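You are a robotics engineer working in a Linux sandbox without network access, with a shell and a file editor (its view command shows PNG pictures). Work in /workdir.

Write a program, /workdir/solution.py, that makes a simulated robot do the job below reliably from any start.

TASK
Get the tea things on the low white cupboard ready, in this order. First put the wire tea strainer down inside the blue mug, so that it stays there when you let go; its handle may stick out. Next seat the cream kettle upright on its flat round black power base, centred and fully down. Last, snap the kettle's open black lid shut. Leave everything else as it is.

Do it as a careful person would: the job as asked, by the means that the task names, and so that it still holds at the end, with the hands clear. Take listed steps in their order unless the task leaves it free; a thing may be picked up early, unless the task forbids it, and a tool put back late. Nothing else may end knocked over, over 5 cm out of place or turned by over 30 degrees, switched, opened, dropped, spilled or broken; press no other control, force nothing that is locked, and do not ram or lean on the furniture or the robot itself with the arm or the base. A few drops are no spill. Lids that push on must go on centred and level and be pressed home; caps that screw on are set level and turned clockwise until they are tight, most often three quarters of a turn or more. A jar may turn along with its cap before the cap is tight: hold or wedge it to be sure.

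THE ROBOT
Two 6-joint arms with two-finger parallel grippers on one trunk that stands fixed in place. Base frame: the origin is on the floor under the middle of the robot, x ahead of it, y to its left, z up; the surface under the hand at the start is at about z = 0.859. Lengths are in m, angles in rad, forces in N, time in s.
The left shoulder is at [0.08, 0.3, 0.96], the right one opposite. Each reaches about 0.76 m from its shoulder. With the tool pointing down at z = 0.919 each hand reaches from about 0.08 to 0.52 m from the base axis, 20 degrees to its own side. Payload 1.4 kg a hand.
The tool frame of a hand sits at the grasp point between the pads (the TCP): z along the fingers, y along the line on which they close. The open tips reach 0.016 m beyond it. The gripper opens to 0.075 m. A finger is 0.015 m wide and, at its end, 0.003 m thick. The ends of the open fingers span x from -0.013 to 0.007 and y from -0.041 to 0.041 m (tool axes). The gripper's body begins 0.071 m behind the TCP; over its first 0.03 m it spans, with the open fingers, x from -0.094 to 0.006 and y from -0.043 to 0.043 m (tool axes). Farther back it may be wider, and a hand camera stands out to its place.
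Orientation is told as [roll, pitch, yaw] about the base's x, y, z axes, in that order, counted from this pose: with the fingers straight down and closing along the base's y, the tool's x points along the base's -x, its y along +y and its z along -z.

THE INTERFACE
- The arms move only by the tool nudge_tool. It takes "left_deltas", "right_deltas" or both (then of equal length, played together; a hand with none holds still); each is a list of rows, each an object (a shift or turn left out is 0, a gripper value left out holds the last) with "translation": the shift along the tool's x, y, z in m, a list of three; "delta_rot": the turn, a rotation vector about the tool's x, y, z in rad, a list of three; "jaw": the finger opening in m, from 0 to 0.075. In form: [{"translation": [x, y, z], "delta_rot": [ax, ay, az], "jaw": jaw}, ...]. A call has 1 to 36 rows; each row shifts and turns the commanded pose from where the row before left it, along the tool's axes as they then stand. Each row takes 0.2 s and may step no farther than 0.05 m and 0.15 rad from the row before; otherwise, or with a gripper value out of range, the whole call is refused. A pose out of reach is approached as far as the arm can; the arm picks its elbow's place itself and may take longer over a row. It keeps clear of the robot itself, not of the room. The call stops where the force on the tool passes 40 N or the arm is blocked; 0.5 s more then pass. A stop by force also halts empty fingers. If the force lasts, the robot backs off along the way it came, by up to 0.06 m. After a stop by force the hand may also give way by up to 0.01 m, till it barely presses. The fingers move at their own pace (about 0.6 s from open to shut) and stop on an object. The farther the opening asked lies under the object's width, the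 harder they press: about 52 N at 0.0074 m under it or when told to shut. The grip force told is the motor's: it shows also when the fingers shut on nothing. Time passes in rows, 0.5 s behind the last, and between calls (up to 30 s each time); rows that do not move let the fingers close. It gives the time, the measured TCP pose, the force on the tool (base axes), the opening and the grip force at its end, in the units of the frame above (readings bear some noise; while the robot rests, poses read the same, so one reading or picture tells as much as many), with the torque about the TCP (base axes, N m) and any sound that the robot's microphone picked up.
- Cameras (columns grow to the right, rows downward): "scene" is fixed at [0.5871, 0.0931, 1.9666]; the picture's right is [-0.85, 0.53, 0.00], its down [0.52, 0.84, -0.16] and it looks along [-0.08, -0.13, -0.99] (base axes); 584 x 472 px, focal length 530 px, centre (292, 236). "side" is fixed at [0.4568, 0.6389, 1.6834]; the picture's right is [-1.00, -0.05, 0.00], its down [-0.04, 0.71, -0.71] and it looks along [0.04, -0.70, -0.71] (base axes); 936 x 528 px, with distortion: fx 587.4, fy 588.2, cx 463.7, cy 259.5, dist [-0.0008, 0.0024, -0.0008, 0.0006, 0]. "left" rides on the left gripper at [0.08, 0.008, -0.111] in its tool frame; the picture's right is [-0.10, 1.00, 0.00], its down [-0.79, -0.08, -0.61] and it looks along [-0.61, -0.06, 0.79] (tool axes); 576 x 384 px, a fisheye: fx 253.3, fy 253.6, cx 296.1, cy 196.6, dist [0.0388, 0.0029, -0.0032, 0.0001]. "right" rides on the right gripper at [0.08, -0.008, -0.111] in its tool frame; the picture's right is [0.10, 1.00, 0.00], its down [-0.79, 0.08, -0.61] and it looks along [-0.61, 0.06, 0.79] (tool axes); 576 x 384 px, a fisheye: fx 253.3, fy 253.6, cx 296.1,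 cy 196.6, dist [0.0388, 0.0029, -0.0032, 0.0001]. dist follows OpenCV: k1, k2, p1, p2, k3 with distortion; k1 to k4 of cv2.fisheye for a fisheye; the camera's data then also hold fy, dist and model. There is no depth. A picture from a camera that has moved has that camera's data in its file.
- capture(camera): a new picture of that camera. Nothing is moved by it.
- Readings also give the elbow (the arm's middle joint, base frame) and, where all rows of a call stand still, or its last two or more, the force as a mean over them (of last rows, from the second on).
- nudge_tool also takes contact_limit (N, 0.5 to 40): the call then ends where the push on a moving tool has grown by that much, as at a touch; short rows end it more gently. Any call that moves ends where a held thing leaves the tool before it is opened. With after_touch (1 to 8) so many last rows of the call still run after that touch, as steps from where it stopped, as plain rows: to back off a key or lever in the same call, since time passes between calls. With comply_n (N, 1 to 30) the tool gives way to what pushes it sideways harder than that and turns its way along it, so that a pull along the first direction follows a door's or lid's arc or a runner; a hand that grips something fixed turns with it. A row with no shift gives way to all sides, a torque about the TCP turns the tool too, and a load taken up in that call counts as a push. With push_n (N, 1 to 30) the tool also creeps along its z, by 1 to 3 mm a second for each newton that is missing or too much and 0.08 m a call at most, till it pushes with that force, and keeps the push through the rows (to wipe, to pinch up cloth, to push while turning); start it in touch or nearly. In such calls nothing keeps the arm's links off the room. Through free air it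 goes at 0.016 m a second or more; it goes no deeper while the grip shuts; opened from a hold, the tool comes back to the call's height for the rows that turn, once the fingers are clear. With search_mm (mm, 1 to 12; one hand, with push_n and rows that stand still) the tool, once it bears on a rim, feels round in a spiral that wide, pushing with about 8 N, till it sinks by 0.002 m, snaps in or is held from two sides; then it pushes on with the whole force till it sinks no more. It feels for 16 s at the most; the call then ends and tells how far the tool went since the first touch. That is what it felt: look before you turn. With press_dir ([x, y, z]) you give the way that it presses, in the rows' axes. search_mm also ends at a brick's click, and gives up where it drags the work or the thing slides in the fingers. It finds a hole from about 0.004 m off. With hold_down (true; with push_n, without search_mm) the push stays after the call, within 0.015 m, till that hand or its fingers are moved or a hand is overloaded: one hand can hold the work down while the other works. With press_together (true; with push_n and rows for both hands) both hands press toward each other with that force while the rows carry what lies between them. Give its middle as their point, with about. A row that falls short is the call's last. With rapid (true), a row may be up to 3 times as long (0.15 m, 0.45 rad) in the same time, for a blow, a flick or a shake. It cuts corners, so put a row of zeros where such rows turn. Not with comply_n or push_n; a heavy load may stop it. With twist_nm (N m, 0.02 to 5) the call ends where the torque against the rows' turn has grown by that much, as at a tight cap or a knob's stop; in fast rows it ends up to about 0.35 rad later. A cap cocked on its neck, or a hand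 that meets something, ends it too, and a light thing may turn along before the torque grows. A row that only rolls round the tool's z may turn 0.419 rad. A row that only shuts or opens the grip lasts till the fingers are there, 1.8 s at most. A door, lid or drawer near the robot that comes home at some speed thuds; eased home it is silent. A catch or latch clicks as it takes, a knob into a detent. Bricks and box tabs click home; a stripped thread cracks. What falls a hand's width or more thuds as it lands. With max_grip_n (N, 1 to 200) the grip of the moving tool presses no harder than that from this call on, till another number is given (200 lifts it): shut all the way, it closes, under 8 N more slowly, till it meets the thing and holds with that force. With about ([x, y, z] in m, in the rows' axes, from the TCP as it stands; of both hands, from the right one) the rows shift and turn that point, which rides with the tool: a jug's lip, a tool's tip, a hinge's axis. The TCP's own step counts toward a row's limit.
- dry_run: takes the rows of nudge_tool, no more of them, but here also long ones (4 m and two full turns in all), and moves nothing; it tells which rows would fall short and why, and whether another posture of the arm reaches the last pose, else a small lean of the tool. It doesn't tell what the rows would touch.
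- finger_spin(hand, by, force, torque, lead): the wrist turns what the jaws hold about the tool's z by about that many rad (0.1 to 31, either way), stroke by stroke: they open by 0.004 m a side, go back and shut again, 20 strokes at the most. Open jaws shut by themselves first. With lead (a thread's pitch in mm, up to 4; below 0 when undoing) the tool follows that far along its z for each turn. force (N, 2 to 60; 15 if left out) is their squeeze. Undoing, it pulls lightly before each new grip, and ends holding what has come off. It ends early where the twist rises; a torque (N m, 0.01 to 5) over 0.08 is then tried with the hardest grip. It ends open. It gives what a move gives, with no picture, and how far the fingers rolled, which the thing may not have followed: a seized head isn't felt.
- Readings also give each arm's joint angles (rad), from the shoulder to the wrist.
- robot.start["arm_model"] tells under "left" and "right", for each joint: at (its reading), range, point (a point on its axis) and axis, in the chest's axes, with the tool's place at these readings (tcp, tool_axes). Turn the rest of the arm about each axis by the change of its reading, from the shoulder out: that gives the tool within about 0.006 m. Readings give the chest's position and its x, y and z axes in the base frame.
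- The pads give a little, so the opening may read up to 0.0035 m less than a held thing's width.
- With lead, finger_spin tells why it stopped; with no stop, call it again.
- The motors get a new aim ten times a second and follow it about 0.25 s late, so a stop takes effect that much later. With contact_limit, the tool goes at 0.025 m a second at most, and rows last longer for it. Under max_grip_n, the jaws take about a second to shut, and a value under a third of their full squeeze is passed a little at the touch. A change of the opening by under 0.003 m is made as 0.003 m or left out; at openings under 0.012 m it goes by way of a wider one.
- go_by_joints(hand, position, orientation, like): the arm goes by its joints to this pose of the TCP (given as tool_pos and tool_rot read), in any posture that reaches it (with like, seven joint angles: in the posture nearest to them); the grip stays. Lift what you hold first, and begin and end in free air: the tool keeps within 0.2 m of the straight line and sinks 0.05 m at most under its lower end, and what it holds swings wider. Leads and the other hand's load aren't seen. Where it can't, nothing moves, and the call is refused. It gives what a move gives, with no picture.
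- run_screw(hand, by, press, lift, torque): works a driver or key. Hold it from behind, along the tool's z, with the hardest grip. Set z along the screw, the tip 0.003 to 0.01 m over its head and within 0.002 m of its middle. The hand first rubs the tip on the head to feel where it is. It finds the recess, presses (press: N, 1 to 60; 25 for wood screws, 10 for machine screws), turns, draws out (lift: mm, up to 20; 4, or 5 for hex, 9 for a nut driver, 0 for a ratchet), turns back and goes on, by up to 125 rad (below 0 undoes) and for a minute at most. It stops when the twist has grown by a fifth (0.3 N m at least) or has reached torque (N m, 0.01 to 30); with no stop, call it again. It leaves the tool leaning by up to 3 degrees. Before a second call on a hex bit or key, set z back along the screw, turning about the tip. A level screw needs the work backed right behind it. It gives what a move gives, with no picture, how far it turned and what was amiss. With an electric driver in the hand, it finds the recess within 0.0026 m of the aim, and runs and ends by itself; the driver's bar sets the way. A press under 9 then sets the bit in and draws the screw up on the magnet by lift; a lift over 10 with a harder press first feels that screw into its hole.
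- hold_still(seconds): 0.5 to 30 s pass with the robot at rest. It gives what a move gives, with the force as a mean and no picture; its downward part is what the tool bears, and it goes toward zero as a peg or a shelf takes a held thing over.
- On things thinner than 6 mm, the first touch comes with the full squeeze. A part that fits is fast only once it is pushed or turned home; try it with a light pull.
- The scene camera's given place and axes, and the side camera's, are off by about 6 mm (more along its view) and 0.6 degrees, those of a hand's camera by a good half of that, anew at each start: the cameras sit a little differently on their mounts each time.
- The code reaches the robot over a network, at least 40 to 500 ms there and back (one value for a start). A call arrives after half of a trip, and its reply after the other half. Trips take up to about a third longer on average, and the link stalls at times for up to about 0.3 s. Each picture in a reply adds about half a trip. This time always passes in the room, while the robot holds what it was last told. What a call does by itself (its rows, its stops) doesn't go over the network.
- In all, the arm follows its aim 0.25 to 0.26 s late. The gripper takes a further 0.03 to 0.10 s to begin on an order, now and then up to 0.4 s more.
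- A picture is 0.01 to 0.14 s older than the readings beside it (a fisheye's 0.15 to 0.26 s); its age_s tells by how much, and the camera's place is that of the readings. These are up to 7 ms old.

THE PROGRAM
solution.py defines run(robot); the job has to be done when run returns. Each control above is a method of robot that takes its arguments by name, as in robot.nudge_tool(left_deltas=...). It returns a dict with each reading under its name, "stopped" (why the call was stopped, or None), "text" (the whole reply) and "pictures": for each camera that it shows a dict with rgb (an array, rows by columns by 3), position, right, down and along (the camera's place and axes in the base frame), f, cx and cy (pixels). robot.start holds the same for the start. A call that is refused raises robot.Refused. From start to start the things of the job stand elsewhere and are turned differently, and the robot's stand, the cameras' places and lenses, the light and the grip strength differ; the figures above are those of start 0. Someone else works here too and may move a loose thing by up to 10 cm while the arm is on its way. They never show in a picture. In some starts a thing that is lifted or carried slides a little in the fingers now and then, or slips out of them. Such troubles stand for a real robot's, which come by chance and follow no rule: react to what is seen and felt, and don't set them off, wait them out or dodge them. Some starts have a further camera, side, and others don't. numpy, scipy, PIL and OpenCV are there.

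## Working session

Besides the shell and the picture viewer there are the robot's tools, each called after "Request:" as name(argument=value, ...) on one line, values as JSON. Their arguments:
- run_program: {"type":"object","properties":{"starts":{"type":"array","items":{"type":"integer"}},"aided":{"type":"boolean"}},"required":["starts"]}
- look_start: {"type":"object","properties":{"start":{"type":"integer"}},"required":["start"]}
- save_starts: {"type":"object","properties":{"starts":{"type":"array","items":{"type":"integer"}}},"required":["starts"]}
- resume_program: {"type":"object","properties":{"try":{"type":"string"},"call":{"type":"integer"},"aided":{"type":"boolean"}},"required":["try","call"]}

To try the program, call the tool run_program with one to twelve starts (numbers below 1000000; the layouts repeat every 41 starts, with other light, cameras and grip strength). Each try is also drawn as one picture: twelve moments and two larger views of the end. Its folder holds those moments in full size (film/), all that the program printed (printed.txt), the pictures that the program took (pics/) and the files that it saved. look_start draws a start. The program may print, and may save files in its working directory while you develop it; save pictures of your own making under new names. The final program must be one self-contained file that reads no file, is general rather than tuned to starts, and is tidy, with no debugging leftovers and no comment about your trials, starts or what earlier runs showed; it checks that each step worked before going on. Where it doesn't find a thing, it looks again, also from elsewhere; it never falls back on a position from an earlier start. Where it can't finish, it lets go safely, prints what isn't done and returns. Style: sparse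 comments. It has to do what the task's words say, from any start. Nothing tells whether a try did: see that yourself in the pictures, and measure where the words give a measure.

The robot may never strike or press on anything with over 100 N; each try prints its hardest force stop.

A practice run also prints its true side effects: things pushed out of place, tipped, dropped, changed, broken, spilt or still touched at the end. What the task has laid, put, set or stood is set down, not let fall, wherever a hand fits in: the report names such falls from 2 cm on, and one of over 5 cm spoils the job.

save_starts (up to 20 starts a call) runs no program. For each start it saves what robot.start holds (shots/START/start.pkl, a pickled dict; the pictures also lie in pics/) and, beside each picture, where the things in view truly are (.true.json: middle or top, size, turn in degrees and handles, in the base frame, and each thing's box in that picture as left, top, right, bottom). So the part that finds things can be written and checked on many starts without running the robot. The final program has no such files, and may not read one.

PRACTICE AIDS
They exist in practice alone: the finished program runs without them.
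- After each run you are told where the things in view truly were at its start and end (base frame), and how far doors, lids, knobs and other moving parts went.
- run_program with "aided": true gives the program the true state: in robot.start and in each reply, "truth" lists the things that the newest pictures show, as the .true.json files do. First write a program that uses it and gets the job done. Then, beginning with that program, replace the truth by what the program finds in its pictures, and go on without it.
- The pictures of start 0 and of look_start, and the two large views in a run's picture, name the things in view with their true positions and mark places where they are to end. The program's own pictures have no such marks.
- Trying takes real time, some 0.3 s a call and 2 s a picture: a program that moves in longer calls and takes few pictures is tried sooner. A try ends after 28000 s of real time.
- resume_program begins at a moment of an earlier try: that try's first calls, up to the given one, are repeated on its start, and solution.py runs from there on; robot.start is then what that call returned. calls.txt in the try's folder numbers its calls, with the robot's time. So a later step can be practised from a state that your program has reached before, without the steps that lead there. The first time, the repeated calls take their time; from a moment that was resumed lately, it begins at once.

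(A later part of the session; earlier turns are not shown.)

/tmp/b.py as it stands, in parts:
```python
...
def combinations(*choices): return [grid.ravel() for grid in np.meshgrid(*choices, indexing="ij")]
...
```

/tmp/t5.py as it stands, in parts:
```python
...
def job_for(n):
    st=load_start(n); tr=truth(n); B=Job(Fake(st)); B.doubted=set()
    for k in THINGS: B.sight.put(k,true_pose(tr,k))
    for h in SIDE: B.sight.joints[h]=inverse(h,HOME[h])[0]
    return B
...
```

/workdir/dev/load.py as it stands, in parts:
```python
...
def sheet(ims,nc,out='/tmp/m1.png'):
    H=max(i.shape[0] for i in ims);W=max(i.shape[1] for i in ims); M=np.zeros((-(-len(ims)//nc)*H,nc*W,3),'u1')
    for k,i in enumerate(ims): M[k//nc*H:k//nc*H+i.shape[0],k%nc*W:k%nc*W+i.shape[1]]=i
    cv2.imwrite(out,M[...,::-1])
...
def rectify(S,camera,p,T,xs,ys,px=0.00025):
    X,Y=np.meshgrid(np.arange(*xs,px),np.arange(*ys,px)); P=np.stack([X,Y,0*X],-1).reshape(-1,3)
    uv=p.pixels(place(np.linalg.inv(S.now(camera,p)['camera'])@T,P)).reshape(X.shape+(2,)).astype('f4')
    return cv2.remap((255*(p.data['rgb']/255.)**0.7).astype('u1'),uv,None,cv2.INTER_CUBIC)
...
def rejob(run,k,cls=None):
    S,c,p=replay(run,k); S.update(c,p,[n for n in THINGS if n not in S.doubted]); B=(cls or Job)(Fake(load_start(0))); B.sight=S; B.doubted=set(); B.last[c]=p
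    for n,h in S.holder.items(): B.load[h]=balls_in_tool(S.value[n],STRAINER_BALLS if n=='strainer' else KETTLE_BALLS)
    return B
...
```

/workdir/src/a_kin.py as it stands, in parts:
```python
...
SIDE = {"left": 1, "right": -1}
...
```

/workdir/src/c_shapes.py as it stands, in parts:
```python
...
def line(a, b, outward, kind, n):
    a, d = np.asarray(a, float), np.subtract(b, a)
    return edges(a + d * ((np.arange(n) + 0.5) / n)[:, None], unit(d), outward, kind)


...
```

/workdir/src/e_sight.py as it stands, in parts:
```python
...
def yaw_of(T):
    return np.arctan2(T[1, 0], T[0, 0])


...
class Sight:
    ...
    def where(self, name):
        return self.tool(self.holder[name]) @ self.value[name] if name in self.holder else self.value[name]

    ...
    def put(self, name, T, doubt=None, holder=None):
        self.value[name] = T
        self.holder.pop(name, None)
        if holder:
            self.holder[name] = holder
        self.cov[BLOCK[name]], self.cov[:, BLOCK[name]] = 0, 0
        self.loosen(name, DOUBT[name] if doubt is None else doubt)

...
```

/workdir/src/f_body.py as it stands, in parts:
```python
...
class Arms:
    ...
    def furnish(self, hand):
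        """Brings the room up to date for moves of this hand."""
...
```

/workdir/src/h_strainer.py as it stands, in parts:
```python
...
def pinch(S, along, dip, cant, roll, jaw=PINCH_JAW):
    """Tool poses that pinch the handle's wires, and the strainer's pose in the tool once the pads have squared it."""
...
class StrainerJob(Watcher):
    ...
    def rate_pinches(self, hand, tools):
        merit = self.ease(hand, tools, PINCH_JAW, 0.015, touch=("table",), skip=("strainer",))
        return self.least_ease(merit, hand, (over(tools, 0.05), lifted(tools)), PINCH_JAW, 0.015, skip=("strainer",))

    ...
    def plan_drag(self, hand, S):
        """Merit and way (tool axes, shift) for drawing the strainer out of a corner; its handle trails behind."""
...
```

```bash
cd /workdir && cat dev/exp14.py dev/exp15.py dev/exp16.py && ls runs/036_start38 runs/040_start5 | head -80; cat runs/036_start38/printed.txt | cut -c1-200 | head -60
```

```text
SHOT=[0]
def shot(B,tag,cams=('scene','side','left')):
    for cam in cams:
        try: r=B.robot.capture(camera=cam)
        except Exception as e: continue
        d=r['pictures'][cam]; p=Picture(d); c=B.sight.where('base')[:3,3]+0.02*UP; im=(255*(d['rgb']/255.)**0.5).astype('u1')
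        if cam=='left': im=im[::-1,::-1][:,96:480].copy(); im=cv2.resize(im,(300,300),interpolation=cv2.INTER_AREA)
        else:
            uv=p.pixels(spot(np.linalg.inv(p.pose),c)); k=300/(0.36*d['f']/np.linalg.norm(p.pose[:3,3]-c))
            im=cv2.warpAffine(im,np.float32([[k,0,150-uv[0]*k],[0,k,150-uv[1]*k]]),(300,300),flags=cv2.INTER_CUBIC)
        cv2.putText(im,tag,(5,20),0,0.6,(255,255,0),2); cv2.imwrite(f'c{SHOT[0]:02d}.png',im[...,::-1]); SHOT[0]+=1
        if cam=='scene':
            for t in r.get('truth',[]):
                if t['name'] in('kettle base cord','kettle base') and 'top' not in t: print('   ',tag,t['name'],t['centre'],t.get('yaw'),t.get('corners') if 'cord' in t['name'] else '')
def run(robot):
    B=Job(robot); h='left'
    try:
        B.get_ready(); c=B.sight.where('base')[:3,3]*[1,1,0]+TABLE*UP
        def at(p,yaw,dip): 
            ax=tool_axes(yaw,dip); return pose(c+p-ax@[0,0,0.012],ax)
        G=at([-0.008,-0.003,0.024],-0.4,0.72)
        B.travel(h,over(G,0.06),0.06); B.look(h); B.sight.ground_base(); c=B.sight.where('base')[:3,3]; G=at([-0.008,-0.003,0.024],-0.4,0.72); shot(B,'before')
        B.settle(h,G,0.002); print('jaw',B.grip(h,0.0)); shot(B,'pinched')
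        D=at([-0.03,-0.105,0.012],-0.5,0.72)
        B.slide(h,shifted(G,0.015*UP),shifted(D,0.025*UP)); shot(B,'over'); B.settle(h,D,0.002); shot(B,'down'); print(B.sight.jaw[h])
        B.grip(h,0.02); B.slide(h,over(B.tool(h),0.07)); shot(B,'free'); B.go_home(h); B.robot.hold_still(seconds=10); shot(B,'later')
    except Trouble as e: print('TROUBLE',e)
    pad()
SHOT=[0]
def shot(B,tag,cams=('scene','side','left')):
    for cam in cams:
        try: r=B.robot.capture(camera=cam)
        except Exception as e: continue
        d=r['pictures'][cam]; p=Picture(d); c=B.sight.where('base')[:3,3]+0.02*UP; im=(255*(d['rgb']/255.)**0.5).astype('u1')
        if cam=='left': im=im[::-1,::-1][:,96:480].copy(); im=cv2.resize(im,(300,300),interpolation=cv2.INTER_AREA)
        else:
            uv=p.pixels(spot(np.linalg.inv(p.pose),c)); k=300/(0.36*d['f']/np.linalg.norm(p.pose[:3,3]-c))
            im=cv2.warpAffine(im,np.float32([[k,0,150-uv[0]*k],[0,k,150-uv[1]*k]]),(300,300),flags=cv2.INTER_CUBIC)
        cv2.putText(im,tag,(5,20),0,0.6,(255,255,0),2); cv2.imwrite(f'c{SHOT[0]:02d}.png',im[...,::-1]); SHOT[0]+=1
        if cam=='scene':
            for t in r.get('truth',[]):
                if t['name'] in('kettle base cord','kettle base') and 'top' not in t: print('   ',tag,t['name'],t['centre'],t.get('yaw'),t.get('corners') if 'cord' in t['name'] else '')
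CARRY_HEIGHT=0.075
def tr(B,tag):
    th={t['name']:t for t in B.robot.capture(camera='scene').get('truth',[]) if 'top' not in t}
    o=''
    if 'kettle' in th: k=th['kettle']; a=np.array(k['centre'])-0.0315*heading(np.radians(k['yaw'])); o+=f" K{a.round(4)} tilt {k.get('tilt')} foot {k.get('foot_top_z')}"
    if 'kettle base' in th: k=th['kettle base']; o+=f" B{k['centre']} {k['yaw']} {k.get('tilt')}"
    print('   TRUE',tag,o)
def lower(self,hand):
    yaw=yaw_of(self.sight.where('kettle')); tr(self,'over')
    for h in (0.045,0.035,0.025,0.018,0.012,0.012):
        self.bear(hand,self.on_base(yaw,h)); self.check_kettle(hand); self.look('scene')
    tr(self,'hover')
    w=self.weight
    for self.weight,h in ((0.85*w,0.006),(0.7*w,0.003),(0.5*w,0.0)):
        self.bear(hand,self.on_base(yaw,h),hanging=False); self.check_kettle(hand); self.look('scene')
    tr(self,'down')
KettleJob.lower_on_base=lower
def run(robot):
    B=Job(robot)
    try:
        B.get_ready(); tr(B,'start'); m,h,g=B.plan_handle(B.sight.where('kettle')); B.take_handle(h,g)
        try: B.bring_to_base(h)
        except Lost as e: print('LOST',e)
        B.kettle_is_seated=lambda w: B.seating()[0]<0.02
        B.set_kettle_down(h); tr(B,'free'); shot(B,'free'); B.shut_lid(); shot(B,'lid'); B.stand_clear(); tr(B,'end')
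    except Trouble as e: print('TROUBLE',e)
    pad()
SHOT=[0]
def shot(B,tag,cams=('scene','side','left')):
    for cam in cams:
        try: r=B.robot.capture(camera=cam)
        except Exception as e: continue
        d=r['pictures'][cam]; p=Picture(d); c=B.sight.where('base')[:3,3]+0.02*UP; im=(255*(d['rgb']/255.)**0.5).astype('u1')
        if cam=='left': im=im[::-1,::-1][:,96:480].copy(); im=cv2.resize(im,(300,300),interpolation=cv2.INTER_AREA)
        else:
            uv=p.pixels(spot(np.linalg.inv(p.pose),c)); k=300/(0.36*d['f']/np.linalg.norm(p.pose[:3,3]-c))
            im=cv2.warpAffine(im,np.float32([[k,0,150-uv[0]*k],[0,k,150-uv[1]*k]]),(300,300),flags=cv2.INTER_CUBIC)
        cv2.putText(im,tag,(5,20),0,0.6,(255,255,0),2); cv2.imwrite(f'c{SHOT[0]:02d}.png',im[...,::-1]); SHOT[0]+=1
        if cam=='scene':
            for t in r.get('truth',[]):
                if t['name'] in('kettle base cord','kettle base') and 'top' not in t: print('   ',tag,t['name'],t['centre'],t.get('yaw'),t.get('corners') if 'cord' in t['name'] else '')
def tr(B,tag):
    th={}
    for cam in ('scene','side'):
        try: th.update({t['name']:t for t in B.robot.capture(camera=cam).get('truth',[]) if 'top' not in t})
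        except Exception: pass
    o=''
    if 'kettle' in th: k=th['kettle']; a=np.array(k['centre'])-0.0315*heading(np.radians(k['yaw'])); o+=f" K{a.round(4)} tilt {k.get('tilt')}"
    if 'kettle base' in th: k=th['kettle base']; o+=f" B{k['centre']} {k['yaw']} {k.get('tilt')}"
    print('   TRUE',tag,o)
def run(robot):
    B=Job(robot)
    try:
        B.get_ready(); tr(B,'start'); m,h,g=B.plan_handle(B.sight.where('kettle')); B.take_handle(h,g); tr(B,'held'); shot(B,'held',('scene','side'))
        K=B.sight.where('kettle'); away=unit((K-B.sight.where('base'))[:3,3]*[1,1,0])
        for B.weight in (3.5,7.0): B.bear(h,shifted(K,0.001*UP),hanging=False); tr(B,f'w{B.weight}')
        B.weight=8.5
        for d in (0.005,0.012,0.02,0.03,0.04):
            B.bear(h,shifted(K,d*away),hanging=False); tr(B,f'd{d}')
            if d in (0.02,0.04): shot(B,f'd{d}',('scene','side'))
        B.lift_kettle(h); tr(B,'up'); B.bear(h,upright(B.sight.where('kettle'),0.06)); tr(B,'high'); shot(B,'high',('scene','side'))
        B.set_kettle_down(h)
    except Trouble as e: print('TROUBLE',e)
    pad()
runs/036_start38:
c00.png
c01.png
c02.png
c03.png
c04.png
c05.png
c06.png
c07.png
c08.png
c09.png
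c10.png
c11.png
c12.png
c13.png
c14.png
c15.png
c16.png
c17.png
calls.txt
film
film.png
p01.pkl
p02.pkl
p03.pkl
p04.pkl
p05.pkl
pics
printed.txt
solution.py
v01.jpg
v02.jpg
v03.jpg
v04.jpg
v05.jpg

runs/040_start5:
calls.txt
film
film.png
p01.pkl
p02.pkl
p03.pkl
p04.pkl
p05.pkl
p06.pkl
p07.pkl
p08.pkl
p09.pkl
p10.pkl
p11.pkl
p12.pkl
p13.pkl
p14.pkl
p15.pkl
p16.pkl
p17.pkl
p18.pkl
p19.pkl
p20.pkl
p21.pkl
p22.pkl
p23.pkl
p24.pkl
p25.pkl
p26.pkl
p27.pkl
p28.pkl
p29.pkl
p30.pkl
p31.pkl
p32.pkl
p33.pkl
p34.pkl
p35.pkl
p36.pkl
p37.pkl
p38.pkl
p39.pkl
p40.pkl
5 t19 l run 
   level -1.4 [-0.6  0.5] -0.1 [-0.1  0. ]
    before kettle base [0.727, 0.262, 0.871] 80.0 
    before kettle base cord [0.754, 0.21, 0.914] None [[0.817, 0.126, 0.95], [0.647, 0.282, 0.868], [0.642, 0.277, 0.868], [0.817, 0.11, 0.99]]
jaw 0.0032
    pinched kettle base [0.727, 0.261, 0.871] 81.0 
    pinched kettle base cord [0.755, 0.21, 0.915] None [[0.817, 0.131, 0.945], [0.647, 0.28, 0.868], [0.641, 0.276, 0.868], [0.817, 0.11, 0.99]]
    over kettle base [0.707, 0.205, 0.872] 108.0 
    over kettle base cord [0.746, 0.158, 0.909] None [[0.822, 0.138, 0.91], [0.628, 0.185, 0.868], [0.625, 0.179, 0.868], [0.817, 0.11, 0.99]]
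    down kettle base [0.709, 0.193, 0.871] 111.0 
    down kettle base cord [0.75, 0.15, 0.909] None [[0.824, 0.141, 0.904], [0.631, 0.169, 0.868], [0.628, 0.163, 0.868], [0.817, 0.11, 0.99]]
0.0032
    free kettle base [0.691, 0.188, 0.871] 111.0 
    free kettle base cord [0.733, 0.16, 0.916] None [[0.81, 0.151, 0.917], [0.612, 0.163, 0.868], [0.61, 0.157, 0.868], [0.817, 0.11, 0.99]]
                                                                                                                                                                                                        
```

```bash
cd /workdir && python - <<'P'
import cv2,glob,numpy as np
ims=[cv2.imread(f) for f in sorted(glob.glob('runs/036_start38/c*.png'))]
n=len(ims); M=np.zeros((3*300,6*300,3),'u1')
for k,i in enumerate(ims): M[k%3*300:k%3*300+300,k//3*300:k//3*300+300]=i
cv2.imwrite('/tmp/m1.png',M)
P
```

```text
(no output)
```

View /tmp/m1.png

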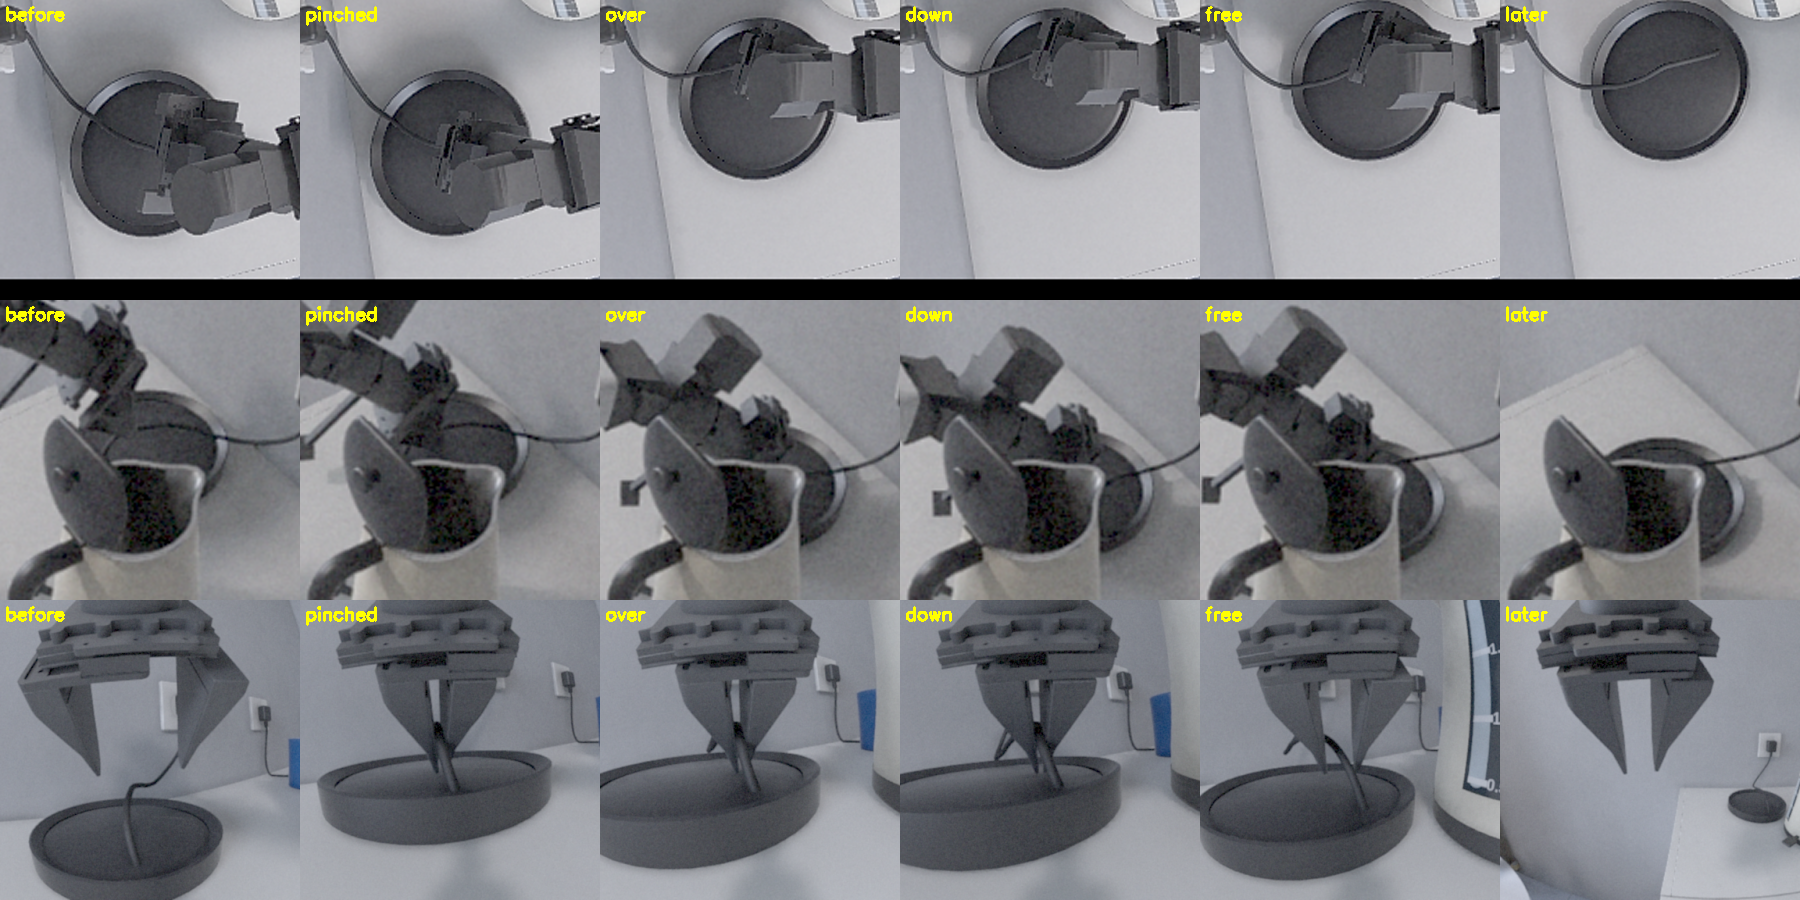

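```bash
cd /workdir && cat dev/devlib.py && for s in 17 18 19; do echo "--- $s"; grep -a -E "TRUE|Trying|drag|TROUBLE" runs/054_start$s/printed.txt | cut -c1-150 | head -14; done; cat dev/exp20.py; cat /tmp/t5.py /tmp/t6.py
```

```text
import pickle,sys,time
sys.path.insert(0,'/workdir/dev')
from common import things_to_truth
np.set_printoptions(precision=3,suppress=True,linewidth=200)
COUNT=[0]; LOG=[]
def draw(sight,camera,pic,tag=''):
    im=(255*(pic.data['rgb']/255.)**0.7).astype('u1'); poses=sight.now(camera,pic)
    for n in THINGS:
        if n not in poses: continue
        t=sight.in_view(pic,poses,n)[0]
        if len(t)<2: continue
        uv,nn=pic.project(np.linalg.inv(poses['camera'])@poses[n],t); d,q=pic.nearest_edges(uv,nn,t[:,9],2)
        for u,dd,qq in zip(uv,d,q): cv2.circle(im,tuple(np.round(u).astype(int)),1,(0,255,0) if qq>0.3 and abs(dd)<1.3 else (255,0,0),-1)
    im=im[::-1,::-1].copy() if pic.fisheye else im
    cv2.putText(im,f'{COUNT[0]} {tag}',(5,20),0,0.6,(255,255,0),2); cv2.imwrite(f'v{COUNT[0]:02d}.jpg',im[...,::-1])
def caller():
    f=sys._getframe(2)
    while f.f_code.co_name in ('look','take_in','check_strainer','check_kettle','_ti','seek','look_at_strainer'): f=f.f_back
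    return f.f_code.co_name
def seat(B):
    if 'kettle' in B.sight.value and 'base' in B.sight.value and hasattr(B,'seating'):
        o,a,l=B.seating()
        if o<0.02: return [f'seat {o*1e3:.1f} {a*1e3:.1f} {l*57.3:.1f}']
    return []
_take_in=Watcher.take_in
def _ti(self,camera,pic):
    pre=(self.sight.state(),dict(self.sight.holder),dict(self.sight.joints),dict(self.sight.jaw),self.sight.lid,set(self.doubted))
    _take_in(self,camera,pic); COUNT[0]+=1; tag=caller(); draw(self.sight,camera,pic,tag)
    pickle.dump((camera,pic.data,pre),open(f'p{COUNT[0]:02d}.pkl','wb'))
    if not(camera=='scene' and tag=='carry' and not self.doubted) and tag!='get_ready' or (self.doubted and COUNT[0]>1): print(COUNT[0],f"t{self.reply['t']:.0f}",camera[0],tag[:14],' '.join(f'{n[:2]}{g*100:.0f}/{s*10:.0f}' for n,(g,s) in self.verdict.items() if s>0.05 and (g<AGREES[n]+0.12 or n in self.sight.holder or (n=='base' and s<0.6))),*(['DOUBT',*self.doubted] if self.doubted else []),*[f'j{self.sight.jaw[h]*1e3:.1f} in{(self.sight.value[n][:3,3]*1e3).round().astype(int)}'+(f' z{(self.sight.where(n)[2,3]-TABLE)*1e3:.0f} W{self.weight:.1f}' if n=='kettle' else '') for n,h in self.sight.holder.items()],*seat(self))
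Watcher.take_in=_ti
def tell(B,*names,camera='scene'):
    for t in B.robot.capture(camera=camera).get('truth',[]):
        if t['name'] in names and 'top' not in t: print('   TRUE',t['name'],t.get('centre'),'yaw',t.get('yaw'),'tilt',t.get('tilt'),t.get('foot_top_z'),t.get('now') or '')
_take=Arms.take
def _tk(self,r):
    _take(self,r)
    extra=[l for l in r.get('text','').split('\n') if l and not l.startswith(('t:','left_','right_','chest','truth','stops so far','left joints','right joints','taken'))]
    if r.get('stopped') or extra: print('  !!',(' | '.join(extra) or r.get('stopped'))[:110 if 'out of reach' not in r.get('text','') else 400],*([self.reply[h+'_joint angles'] for h in SIDE] if 'out of reach' in r.get('text','') else []))
Arms.take=_tk
def pad(): print(' '*3000+'.')

def resume(cls,robot,run):
    st,aim,way,fitted,joints=pickle.load(open(f'/workdir/runs/{run}/state.pkl','rb'))[:5]
    r=dict(robot.start); 
    class R:
        Refused=robot.Refused
        def __getattr__(s,k): return getattr(robot,k)
    R.start=robot.hold_still(seconds=0.5); B=cls(R()); B.sight.restore(st); B.aim,B.way,B.fitted=aim,way,fitted
    B.doubted=set(); B.handled={'kettle'}; return B
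def lid_truth(B):
    th=B.robot.capture(camera='scene').get('truth',[])
    return [(t.get('now') if t['name']!='kettle' else (t['centre'],t['yaw'],t['tilt'])) for t in th if t['name'] in('kettle lid','kettle')]

_pick=StrainerJob.pick_strainer
def _pk(self,hand,way): print('   pinch',hand,way.round(2)); return _pick(self,hand,way)
StrainerJob.pick_strainer=_pk
_drag=StrainerJob.drag_strainer
def _dg(self,hand,way): print('   pinch: drag',hand,way[0][:,2].round(2),way[1].round(2)); return _drag(self,hand,way)
StrainerJob.drag_strainer=_dg
_cmd=Arms.command
def _cm(self,hand,q):
    r=_cmd(self,hand,q); f=sys._getframe(1)
    if f.f_code.co_name=='press_lid' and 'click' in self.reply['text']: print('   latch at',f.f_locals['force'],'reach',f.f_locals['reach'])
    return r
Arms.command=_cm
def take_over(robot,run,k,handled=('strainer',)):
    camera,data,pre=pickle.load(open(f'/workdir/runs/{run}/p{k:02d}.pkl','rb'))
    class R:
        Refused=robot.Refused
        def __getattr__(s,k): return getattr(robot,k)
    R.start=robot.hold_still(seconds=0.5); B=Job(R()); S=B.sight; S.restore(pre[0]); S.holder=pre[1]; S.lid=pre[4]; B.doubted=set(pre[5]); B.handled=set(handled)
    for h in SIDE: B.command(h,S.joints[h])
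    return B
--- 17
Trying again: the strainer doesn't lie as it seemed to.
Trying again: the right hand was stopped: stopped in row 5 (right hand): the held thing left the tool; the commanded pose is now the measured one.
  note TRUE judged False [-0.178 -0.206  0.024] 75.0 3
Trying again: staged drop.
  note TRUE judged False [-0.016 -0.074  0.024] -173.0 3
   pinch: drag right [ 0.7  -0.08 -0.71] [-0.11 -0.   -0.  ]
24 t164 r drag_strainer st57/8
  note TRUE judged False [ 0.002 -0.082  0.024] -171.0 1
Trying again: the strainer is out of reach.
  note TRUE judged False [ 0.002 -0.082  0.024] -171.0 1
Trying again: the strainer is out of reach.
  note TRUE judged False [ 0.002 -0.082  0.024] -171.0 1
Trying again: the strainer is out of reach.
  note TRUE judged False [ 0.002 -0.082  0.024] -171.0 1
--- 18
Trying again: the strainer doesn't lie as it seemed to.
Trying again: staged drop.
  note TRUE judged False [-0.006  0.058  0.024] -170.0 3
   pinch: drag left [ 0.74 -0.27 -0.62] [-0.11  0.03  0.  ]
18 t130 l drag_strainer  DOUBT strainer
Trying again: the strainer doesn't lie as it seemed to.
  note TRUE judged False [-0.006  0.058  0.024] -170.0 3
Trying again: the strainer is out of reach.
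  note TRUE judged False [-0.006  0.058  0.024] -170.0 3
Trying again: can't find the strainer.
  note TRUE judged False [-0.006  0.058  0.024] -170.0 3
Trying again: the strainer is out of reach.
  note TRUE judged False [-0.006  0.058  0.024] -170.0 3
Trying again: the strainer doesn't lie as it seemed to.
--- 19
Trying again: staged drop.
  note TRUE judged False [-0.016  0.059  0.003] -179.0 166
   pinch: drag left [ 0.68  0.24 -0.69] [-0.07 -0.02 -0.  ]
13 t95 l drag_strainer ba100/1
  note TRUE judged False [-0.015  0.061  0.003] -180.0 166
   pinch: drag left [ 0.76  0.08 -0.65] [-0.07 -0.02 -0.  ]
17 t142 l drag_strainer ba100/4
  note TRUE judged False [-0.044  0.054  0.003] -176.0 166
Trying again: the strainer is out of reach.
  note TRUE judged False [-0.044  0.054  0.003] -176.0 166
Trying again: the strainer is out of reach.
  note TRUE judged False [-0.044  0.054  0.003] -176.0 166
Trying again: the strainer is out of reach.
  note TRUE judged False [-0.044  0.054  0.003] -176.0 166
_mh=Sight.match_handle
def _m(self,views,draws):
    m,T=_mh(self,views,draws); print('  note match',round(m,2),'yaw',round(yaw_of(T)*57.3),'tilt',round(tilt_of(T)*57.3),[round(float(self.mesh_in_mouth(c,p)),2) for c,p in views.items()]); return m,T
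Sight.match_handle=_m
def truth(B,tag):
    th={t['name']+('T' if 'top' in t else ''):t for t in B.robot.capture(camera='scene').get('truth',[])}
    t=th.get('tea strainer'); m=th.get('mugT')
    if t and m: print('  note TRUE',tag,(np.array(t['centre'])-m['top']+[0,0,0.007]).round(3),t.get('yaw'),t.get('tilt'))
    else: print('  note TRUE',tag,'unseen')
_in=StrainerJob.strainer_is_in
def _i(self):
    r=_in(self); truth(self,f'judged {r}'); return r
StrainerJob.strainer_is_in=_i
def run(robot):
    B=take_over(robot,*RUN)
    try: B.put_strainer_in_mug(); print('DONE')
    except Trouble as e: print('TROUBLE',e)
    pad()
RUN=('050_start215',20)
import sys,re; sys.path[:0]=['/workdir/dev','/tmp']
from load import *
def job_for(n):
    st=load_start(n); tr=truth(n); B=Job(Fake(st)); B.doubted=set()
    for k in THINGS: B.sight.put(k,true_pose(tr,k))
    for h in SIDE: B.sight.joints[h]=inverse(h,HOME[h])[0]
    return B
def sample(B,rng,S0):
    room=B.furnish('right'); M=B.sight.value['mug'][:3,3]
    while True:
        k=rng.uniform(0,1.1); c=S0[:3,3]*(1-k)+M*k+rng.normal(size=3)*0.045
        S=standing(c[0],c[1],rng.uniform(-np.pi,np.pi))@LIES[rng.choice(4,p=[0.7,0.2,0.05,0.05])]
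        pts=place(S,np.array([(0,0,-0.004),(0.04,0,0),(-0.05,0,0),(-0.08,0,0),(-0.11,0,0),(-0.133,0,0)]))
        if (room.distance(pts,('table','strainer'))-[0.033,0.005,0.005,0.005,0.005,0.005]).min()>0 and pts[0,0]>room.front+0.02: return S
if __name__=='__main__':
    rng=np.random.default_rng(0); bad=[]; N=0; t=time.time()
    for n in [0,1,2,3,4,6,7,8,9,10,11,13,14,15,16,17,18,19]:
        B=job_for(n); S0=B.sight.value['strainer']
        for i in range(8):
            S=sample(B,rng,S0); B.sight.put('strainer',S); N+=1
            m=max([p[0] for h in SIDE for p in B.pinches(S,h,[0,np.pi])[:1]]+[-1])
            if m<0.1: bad.append((n,S,m))
    print(N,len(bad),sum(b[2]==-1 for b in bad),time.time()-t); pickle.dump(bad,open('/tmp/bad.pkl','wb'))
    for n,S,m in bad: print(n,S[:3,3].round(3),round(yaw_of(S)*57.3),round(S[2,2],2),round(m,2))
import sys,re; sys.path[:0]=['/workdir/dev','/tmp']
from t5 import *
bad=pickle.load(open('/tmp/bad.pkl','rb'))
bad+=[(10,pose([0.504,-0.051,0.893],turn(UP*2.69)@LYING[:3,:3]),0)]
for n,S,m in bad:
    B=job_for(n); B.sight.put('strainer',S); t=time.time()
    (mer,w),hand=max([(B.plan_drag(h,S),h) for h in SIDE],key=lambda r:r[0][0]); t=time.time()-t
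    if w is None: print(n,'none'); continue
    ax,sh=w
    tail=spot(S,-0.13*X_AXIS)
    for k in np.arange(1,21)/20:
        bowl=S[:3,3]+k*sh; tail=bowl+0.13*unit(tail-bowl)
    d=bowl-tail; S2=pose(bowl,turn(UP*(np.arctan2(d[1],d[0])-yaw_of(S)))@S[:3,:3]); B.sight.put('strainer',S2)
    m2=max([p[0] for h in SIDE for p in B.pinches(S2,h,[0,np.pi])[:1]]+[-1])
    print(n,S[:3,3].round(3),round(yaw_of(S)*57.3),round(S[2,2],1),round(m,2),'|',hand,round(mer,2),'z',ax[:,2].round(1),'shift',sh[:2].round(2),'after',round(m2,2),f'{t:.1f}s')
```

```bash
cd /workdir && export OMP_NUM_THREADS=1 && cat > /tmp/h1.py <<'P'
import sys; sys.path[:0]=['/workdir/dev']
from load import *
ims=[]
for run,k in (('054_start19',13),('047_start205',4),('047_start206',4),('047_start207',4)):
    B=rejob(run,k); S=B.sight; c=list(B.last)[0]
    im=rectify(S,c,B.last[c],S.where('strainer'),(-0.06,0.07),(-0.045,0.045)).copy()
    for x in (0.04,0.05,0.06): cv2.line(im,(int((x+0.06)/0.00025),0),(int((x+0.06)/0.00025),100),(255,0,0),1)
    for y in (-0.01,0,0.01): cv2.line(im,(490,int((y+0.045)/0.00025)),(520,int((y+0.045)/0.00025)),(255,0,0),1)
    ims.append(im)
sheet(ims,2)
P
python /tmp/h1.py; grep -a -h "   pinch [rl]" runs/04[367]_*/printed.txt | awk '{print $2,$3,$4,$5,$6}' | sort | uniq -c | sort -k4 | head -50
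```

```text
      1 right [ 0.07 1.75 -0.34
      1 right [ 0.07 1.9 -0.34
      1 right [0.08 1. 0. 3.14]
      1 right [0.07 1.45 0. 3.14]
      4 right [0.08 1.45 0. 3.14]
      8 right [0.08 1.6 0. 3.14]
      1 right [0.07 1.6 0.34 3.14]
      1 right [0.08 1.6 0.34 3.14]
      1 right [0.09 1.75 0. 3.14]
      4 right [0.07 1.75 0. 3.14]
     16 right [0.08 1.75 0. 3.14]
      1 right [0.07 1.9 0. 0.
      1 right [0.09 1.9 0. 3.14]
      1 right [0.08 1.9 0.17 3.14]
      3 right [0.08 2.05 0. 3.14]
      1 right [0.08 2.2 0. 3.14]
      1 right [0.08 2.35 0. 3.14]
```

View /tmp/m1.png

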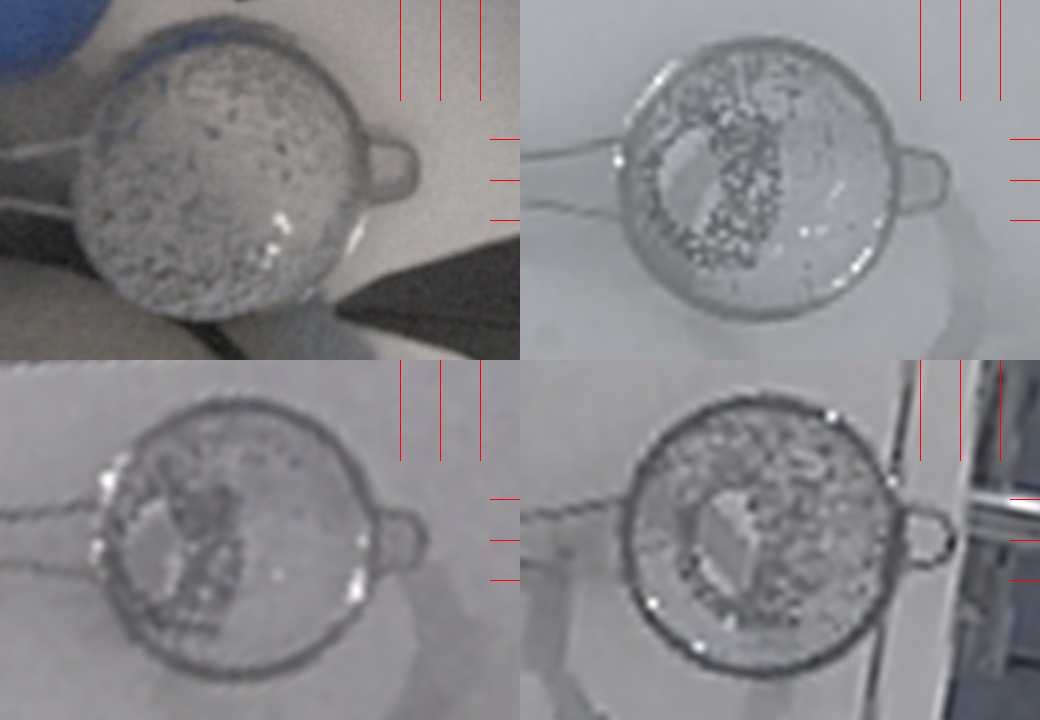

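```bash
cd /workdir && export OMP_NUM_THREADS=1 && for s in 10 13 14; do echo "--- $s"; grep -a -E "TRUE|Trying|drag|TROUBLE|pinch" runs/054_start$s/printed.txt | cut -c1-150 | head -14; done; cat > /tmp/t7.py <<'P'
import sys,re; sys.path[:0]=['/workdir/dev','/tmp']
from t5 import *
bad=pickle.load(open('/tmp/bad.pkl','rb'))
for n,S,m in bad:
    B=job_for(n); B.sight.put('strainer',S)
    (mer,w),hand=max([(B.plan_drag(h,S),h) for h in SIDE],key=lambda r:r[0][0])
    best=(-1,None,None)
    for h in SIDE:
        B.furnish(h)
        ways=np.array(combinations([-0.05],np.arange(0.85,2.7,0.15),[0,-0.17,0.17,-0.34,0.34],[0,np.pi])).T
        me=B.rate_pinches(h,pinch(S,*ways.T)[0])-0.8*np.abs(ways[:,2]); i=me.argmax()
        if me[i]>best[0]: best=(me[i],h,ways[i])
    print(n,S[:3,3].round(3),round(yaw_of(S)*57.3),round(S[2,2],1),round(m,2),'| drag',round(mer,2),'| hook',round(best[0],2),best[1],None if best[2] is None else best[2].round(2))
P
python /tmp/t7.py
```

```text
--- 10
   pinch right [ 0.07  1.75 -0.34  3.14]
Trying again: staged drop.
  note TRUE judged False [-0.094 -0.175  0.024] 97.0 3
   pinch: drag right [ 0.78  0.05 -0.63] [-0.03  0.06  0.  ]
13 t101 r drag_strainer ba88/2
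Trying again: the strainer doesn't lie as it seemed to.
  note TRUE judged False [-0.094 -0.175  0.024] 97.0 3
   pinch right [ 0.08  1.45 -0.17  3.14]
  note TRUE judged True [ 0.017 -0.004  0.091] 165.0 75
--- 13
   pinch right [0.08 1.45 0.   3.14]
Trying again: the right hand was stopped: stopped in row 5 (right hand): the held thing left the tool; the commanded pose is now the measured one.
  note TRUE judged False [-0.113 -0.022  0.024] -91.0 2
   pinch right [0.08 1.6  0.   3.14]
Trying again: staged drop.
  note TRUE judged False [-0.027  0.067  0.024] -141.0 3
   pinch: drag left [ 0.67 -0.41 -0.61] [-0.06  0.04  0.  ]
19 t155 l drag_strainer mu39/7
  note TRUE judged False [-0.088  0.091  0.024] -168.0 3
   pinch right [0.07 2.35 0.   3.14]
Trying again: the strainer doesn't lie as it seemed to.
  note TRUE judged False [-0.088  0.091  0.024] -168.0 3
   pinch right [0.07 2.35 0.   3.14]
  note TRUE judged False [-0.106  0.018  0.024] 109.0 3
--- 14
   pinch right [0.08 1.75 0.   3.14]
Trying again: staged drop.
  note TRUE judged False [-0.016  0.069  0.026] -143.0 54
   pinch: drag left [ 0.79 -0.05 -0.62] [-0.07 -0.02 -0.  ]
13 t94 l drag_strainer  DOUBT strainer
Trying again: the strainer doesn't lie as it seemed to.
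  note TRUE judged False [-0.016  0.069  0.026] -143.0 54
   pinch: drag left [ 0.78  0.05 -0.62] [-0.07 -0.02 -0.  ]
17 t130 l drag_strainer st50/9
  note TRUE judged False [-0.042  0.031  0.024] -137.0 3
   pinch: drag left [ 0.74 -0.17 -0.65] [-0.06 -0.04 -0.  ]
21 t178 l drag_strainer st60/10
  note TRUE judged False [-0.105 -0.004  0.024] -132.0 3
   pinch right [0.07 2.2  0.   3.14]
0 [ 0.666 -0.096  0.894] 113 0.3 -1 | drag -1.0 | hook -0.33 left [-0.05  2.65  0.    3.14]
0 [ 0.705 -0.161  0.893] 114 1.0 -1 | drag 0.74 | hook -0.8 left [-0.05  1.45  0.    3.14]
0 [ 0.717 -0.145  0.894] 109 0.3 -1 | drag -1.0 | hook -0.8 left [-0.05  1.45  0.    3.14]
1 [ 0.47  -0.171  0.863] -130 -1.0 -1 | drag 0.86 | hook 1.0 right [-0.05  1.75  0.    3.14]
2 [ 0.526 -0.121  0.863] -166 -1.0 -1 | drag 0.83 | hook 1.0 right [-0.05  1.75  0.    3.14]
2 [ 0.539 -0.146  0.893] 144 1.0 -0.19 | drag 0.83 | hook 1.0 left [-0.05  2.35  0.    3.14]
3 [ 0.487 -0.113  0.893] 140 1.0 -0.09 | drag 0.76 | hook 1.0 left [-0.05  2.2   0.    3.14]
4 [ 0.464 -0.179  0.893] -114 1.0 -0.06 | drag 0.86 | hook 0.86 right [-0.05  1.45  0.17  3.14]
4 [ 0.479 -0.205  0.893] -101 1.0 -0.12 | drag 0.83 | hook -0.13 right [-0.05  1.    0.    0.  ]
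6 [ 0.718 -0.271  0.893] -9 1.0 -1 | drag -1.0 | hook -0.8 left [-0.05  0.85  0.    0.  ]
6 [ 0.504 -0.276  0.863] -175 -1.0 -0.08 | drag 0.82 | hook 1.0 right [-0.05  1.6   0.    3.14]
6 [ 0.678 -0.093  0.893] -87 1.0 -1 | drag -1.0 | hook -0.8 left [-0.05  0.85  0.    0.  ]
7 [ 0.52  -0.136  0.893] 147 1.0 -1 | drag 0.76 | hook 1.0 left [-0.05  2.2   0.    3.14]
7 [ 0.496 -0.118  0.893] 147 1.0 -1 | drag 0.82 | hook 1.0 left [-0.05  2.2   0.    3.14]
9 [ 0.535 -0.15   0.894] -54 0.3 0.09 | drag -1.0 | hook -0.36 right [-0.05  1.75  0.34  3.14]
9 [ 0.445 -0.166  0.893] 70 1.0 -0.11 | drag 0.92 | hook 0.86 right [-0.05  1.15 -0.17  0.  ]
10 [ 0.531 -0.225  0.893] -117 1.0 -1 | drag 0.77 | hook 0.73 right [-0.05  1.6   0.34  3.14]
11 [ 0.619 -0.091  0.863] -97 -1.0 -1 | drag -1.0 | hook -0.07 right [-0.05  2.5   0.    3.14]
13 [ 0.503 -0.361  0.893] 99 1.0 -0.02 | drag 0.84 | hook 0.89 right [-0.05  2.05  0.    0.  ]
17 [ 0.487 -0.108  0.893] -156 1.0 -1 | drag 0.86 | hook 1.0 right [-0.05  1.75  0.    3.14]
17 [ 0.529 -0.119  0.893] -150 1.0 -1 | drag 0.83 | hook 1.0 right [-0.05  1.9   0.    3.14]
18 [ 0.478 -0.159  0.893] -163 1.0 -1 | drag 0.82 | hook 1.0 right [-0.05  1.75  0.    3.14]
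19 [ 0.391 -0.132  0.893] 154 1.0 -1 | drag 0.75 | hook 1.0 left [-0.05  2.05  0.    3.14]
```

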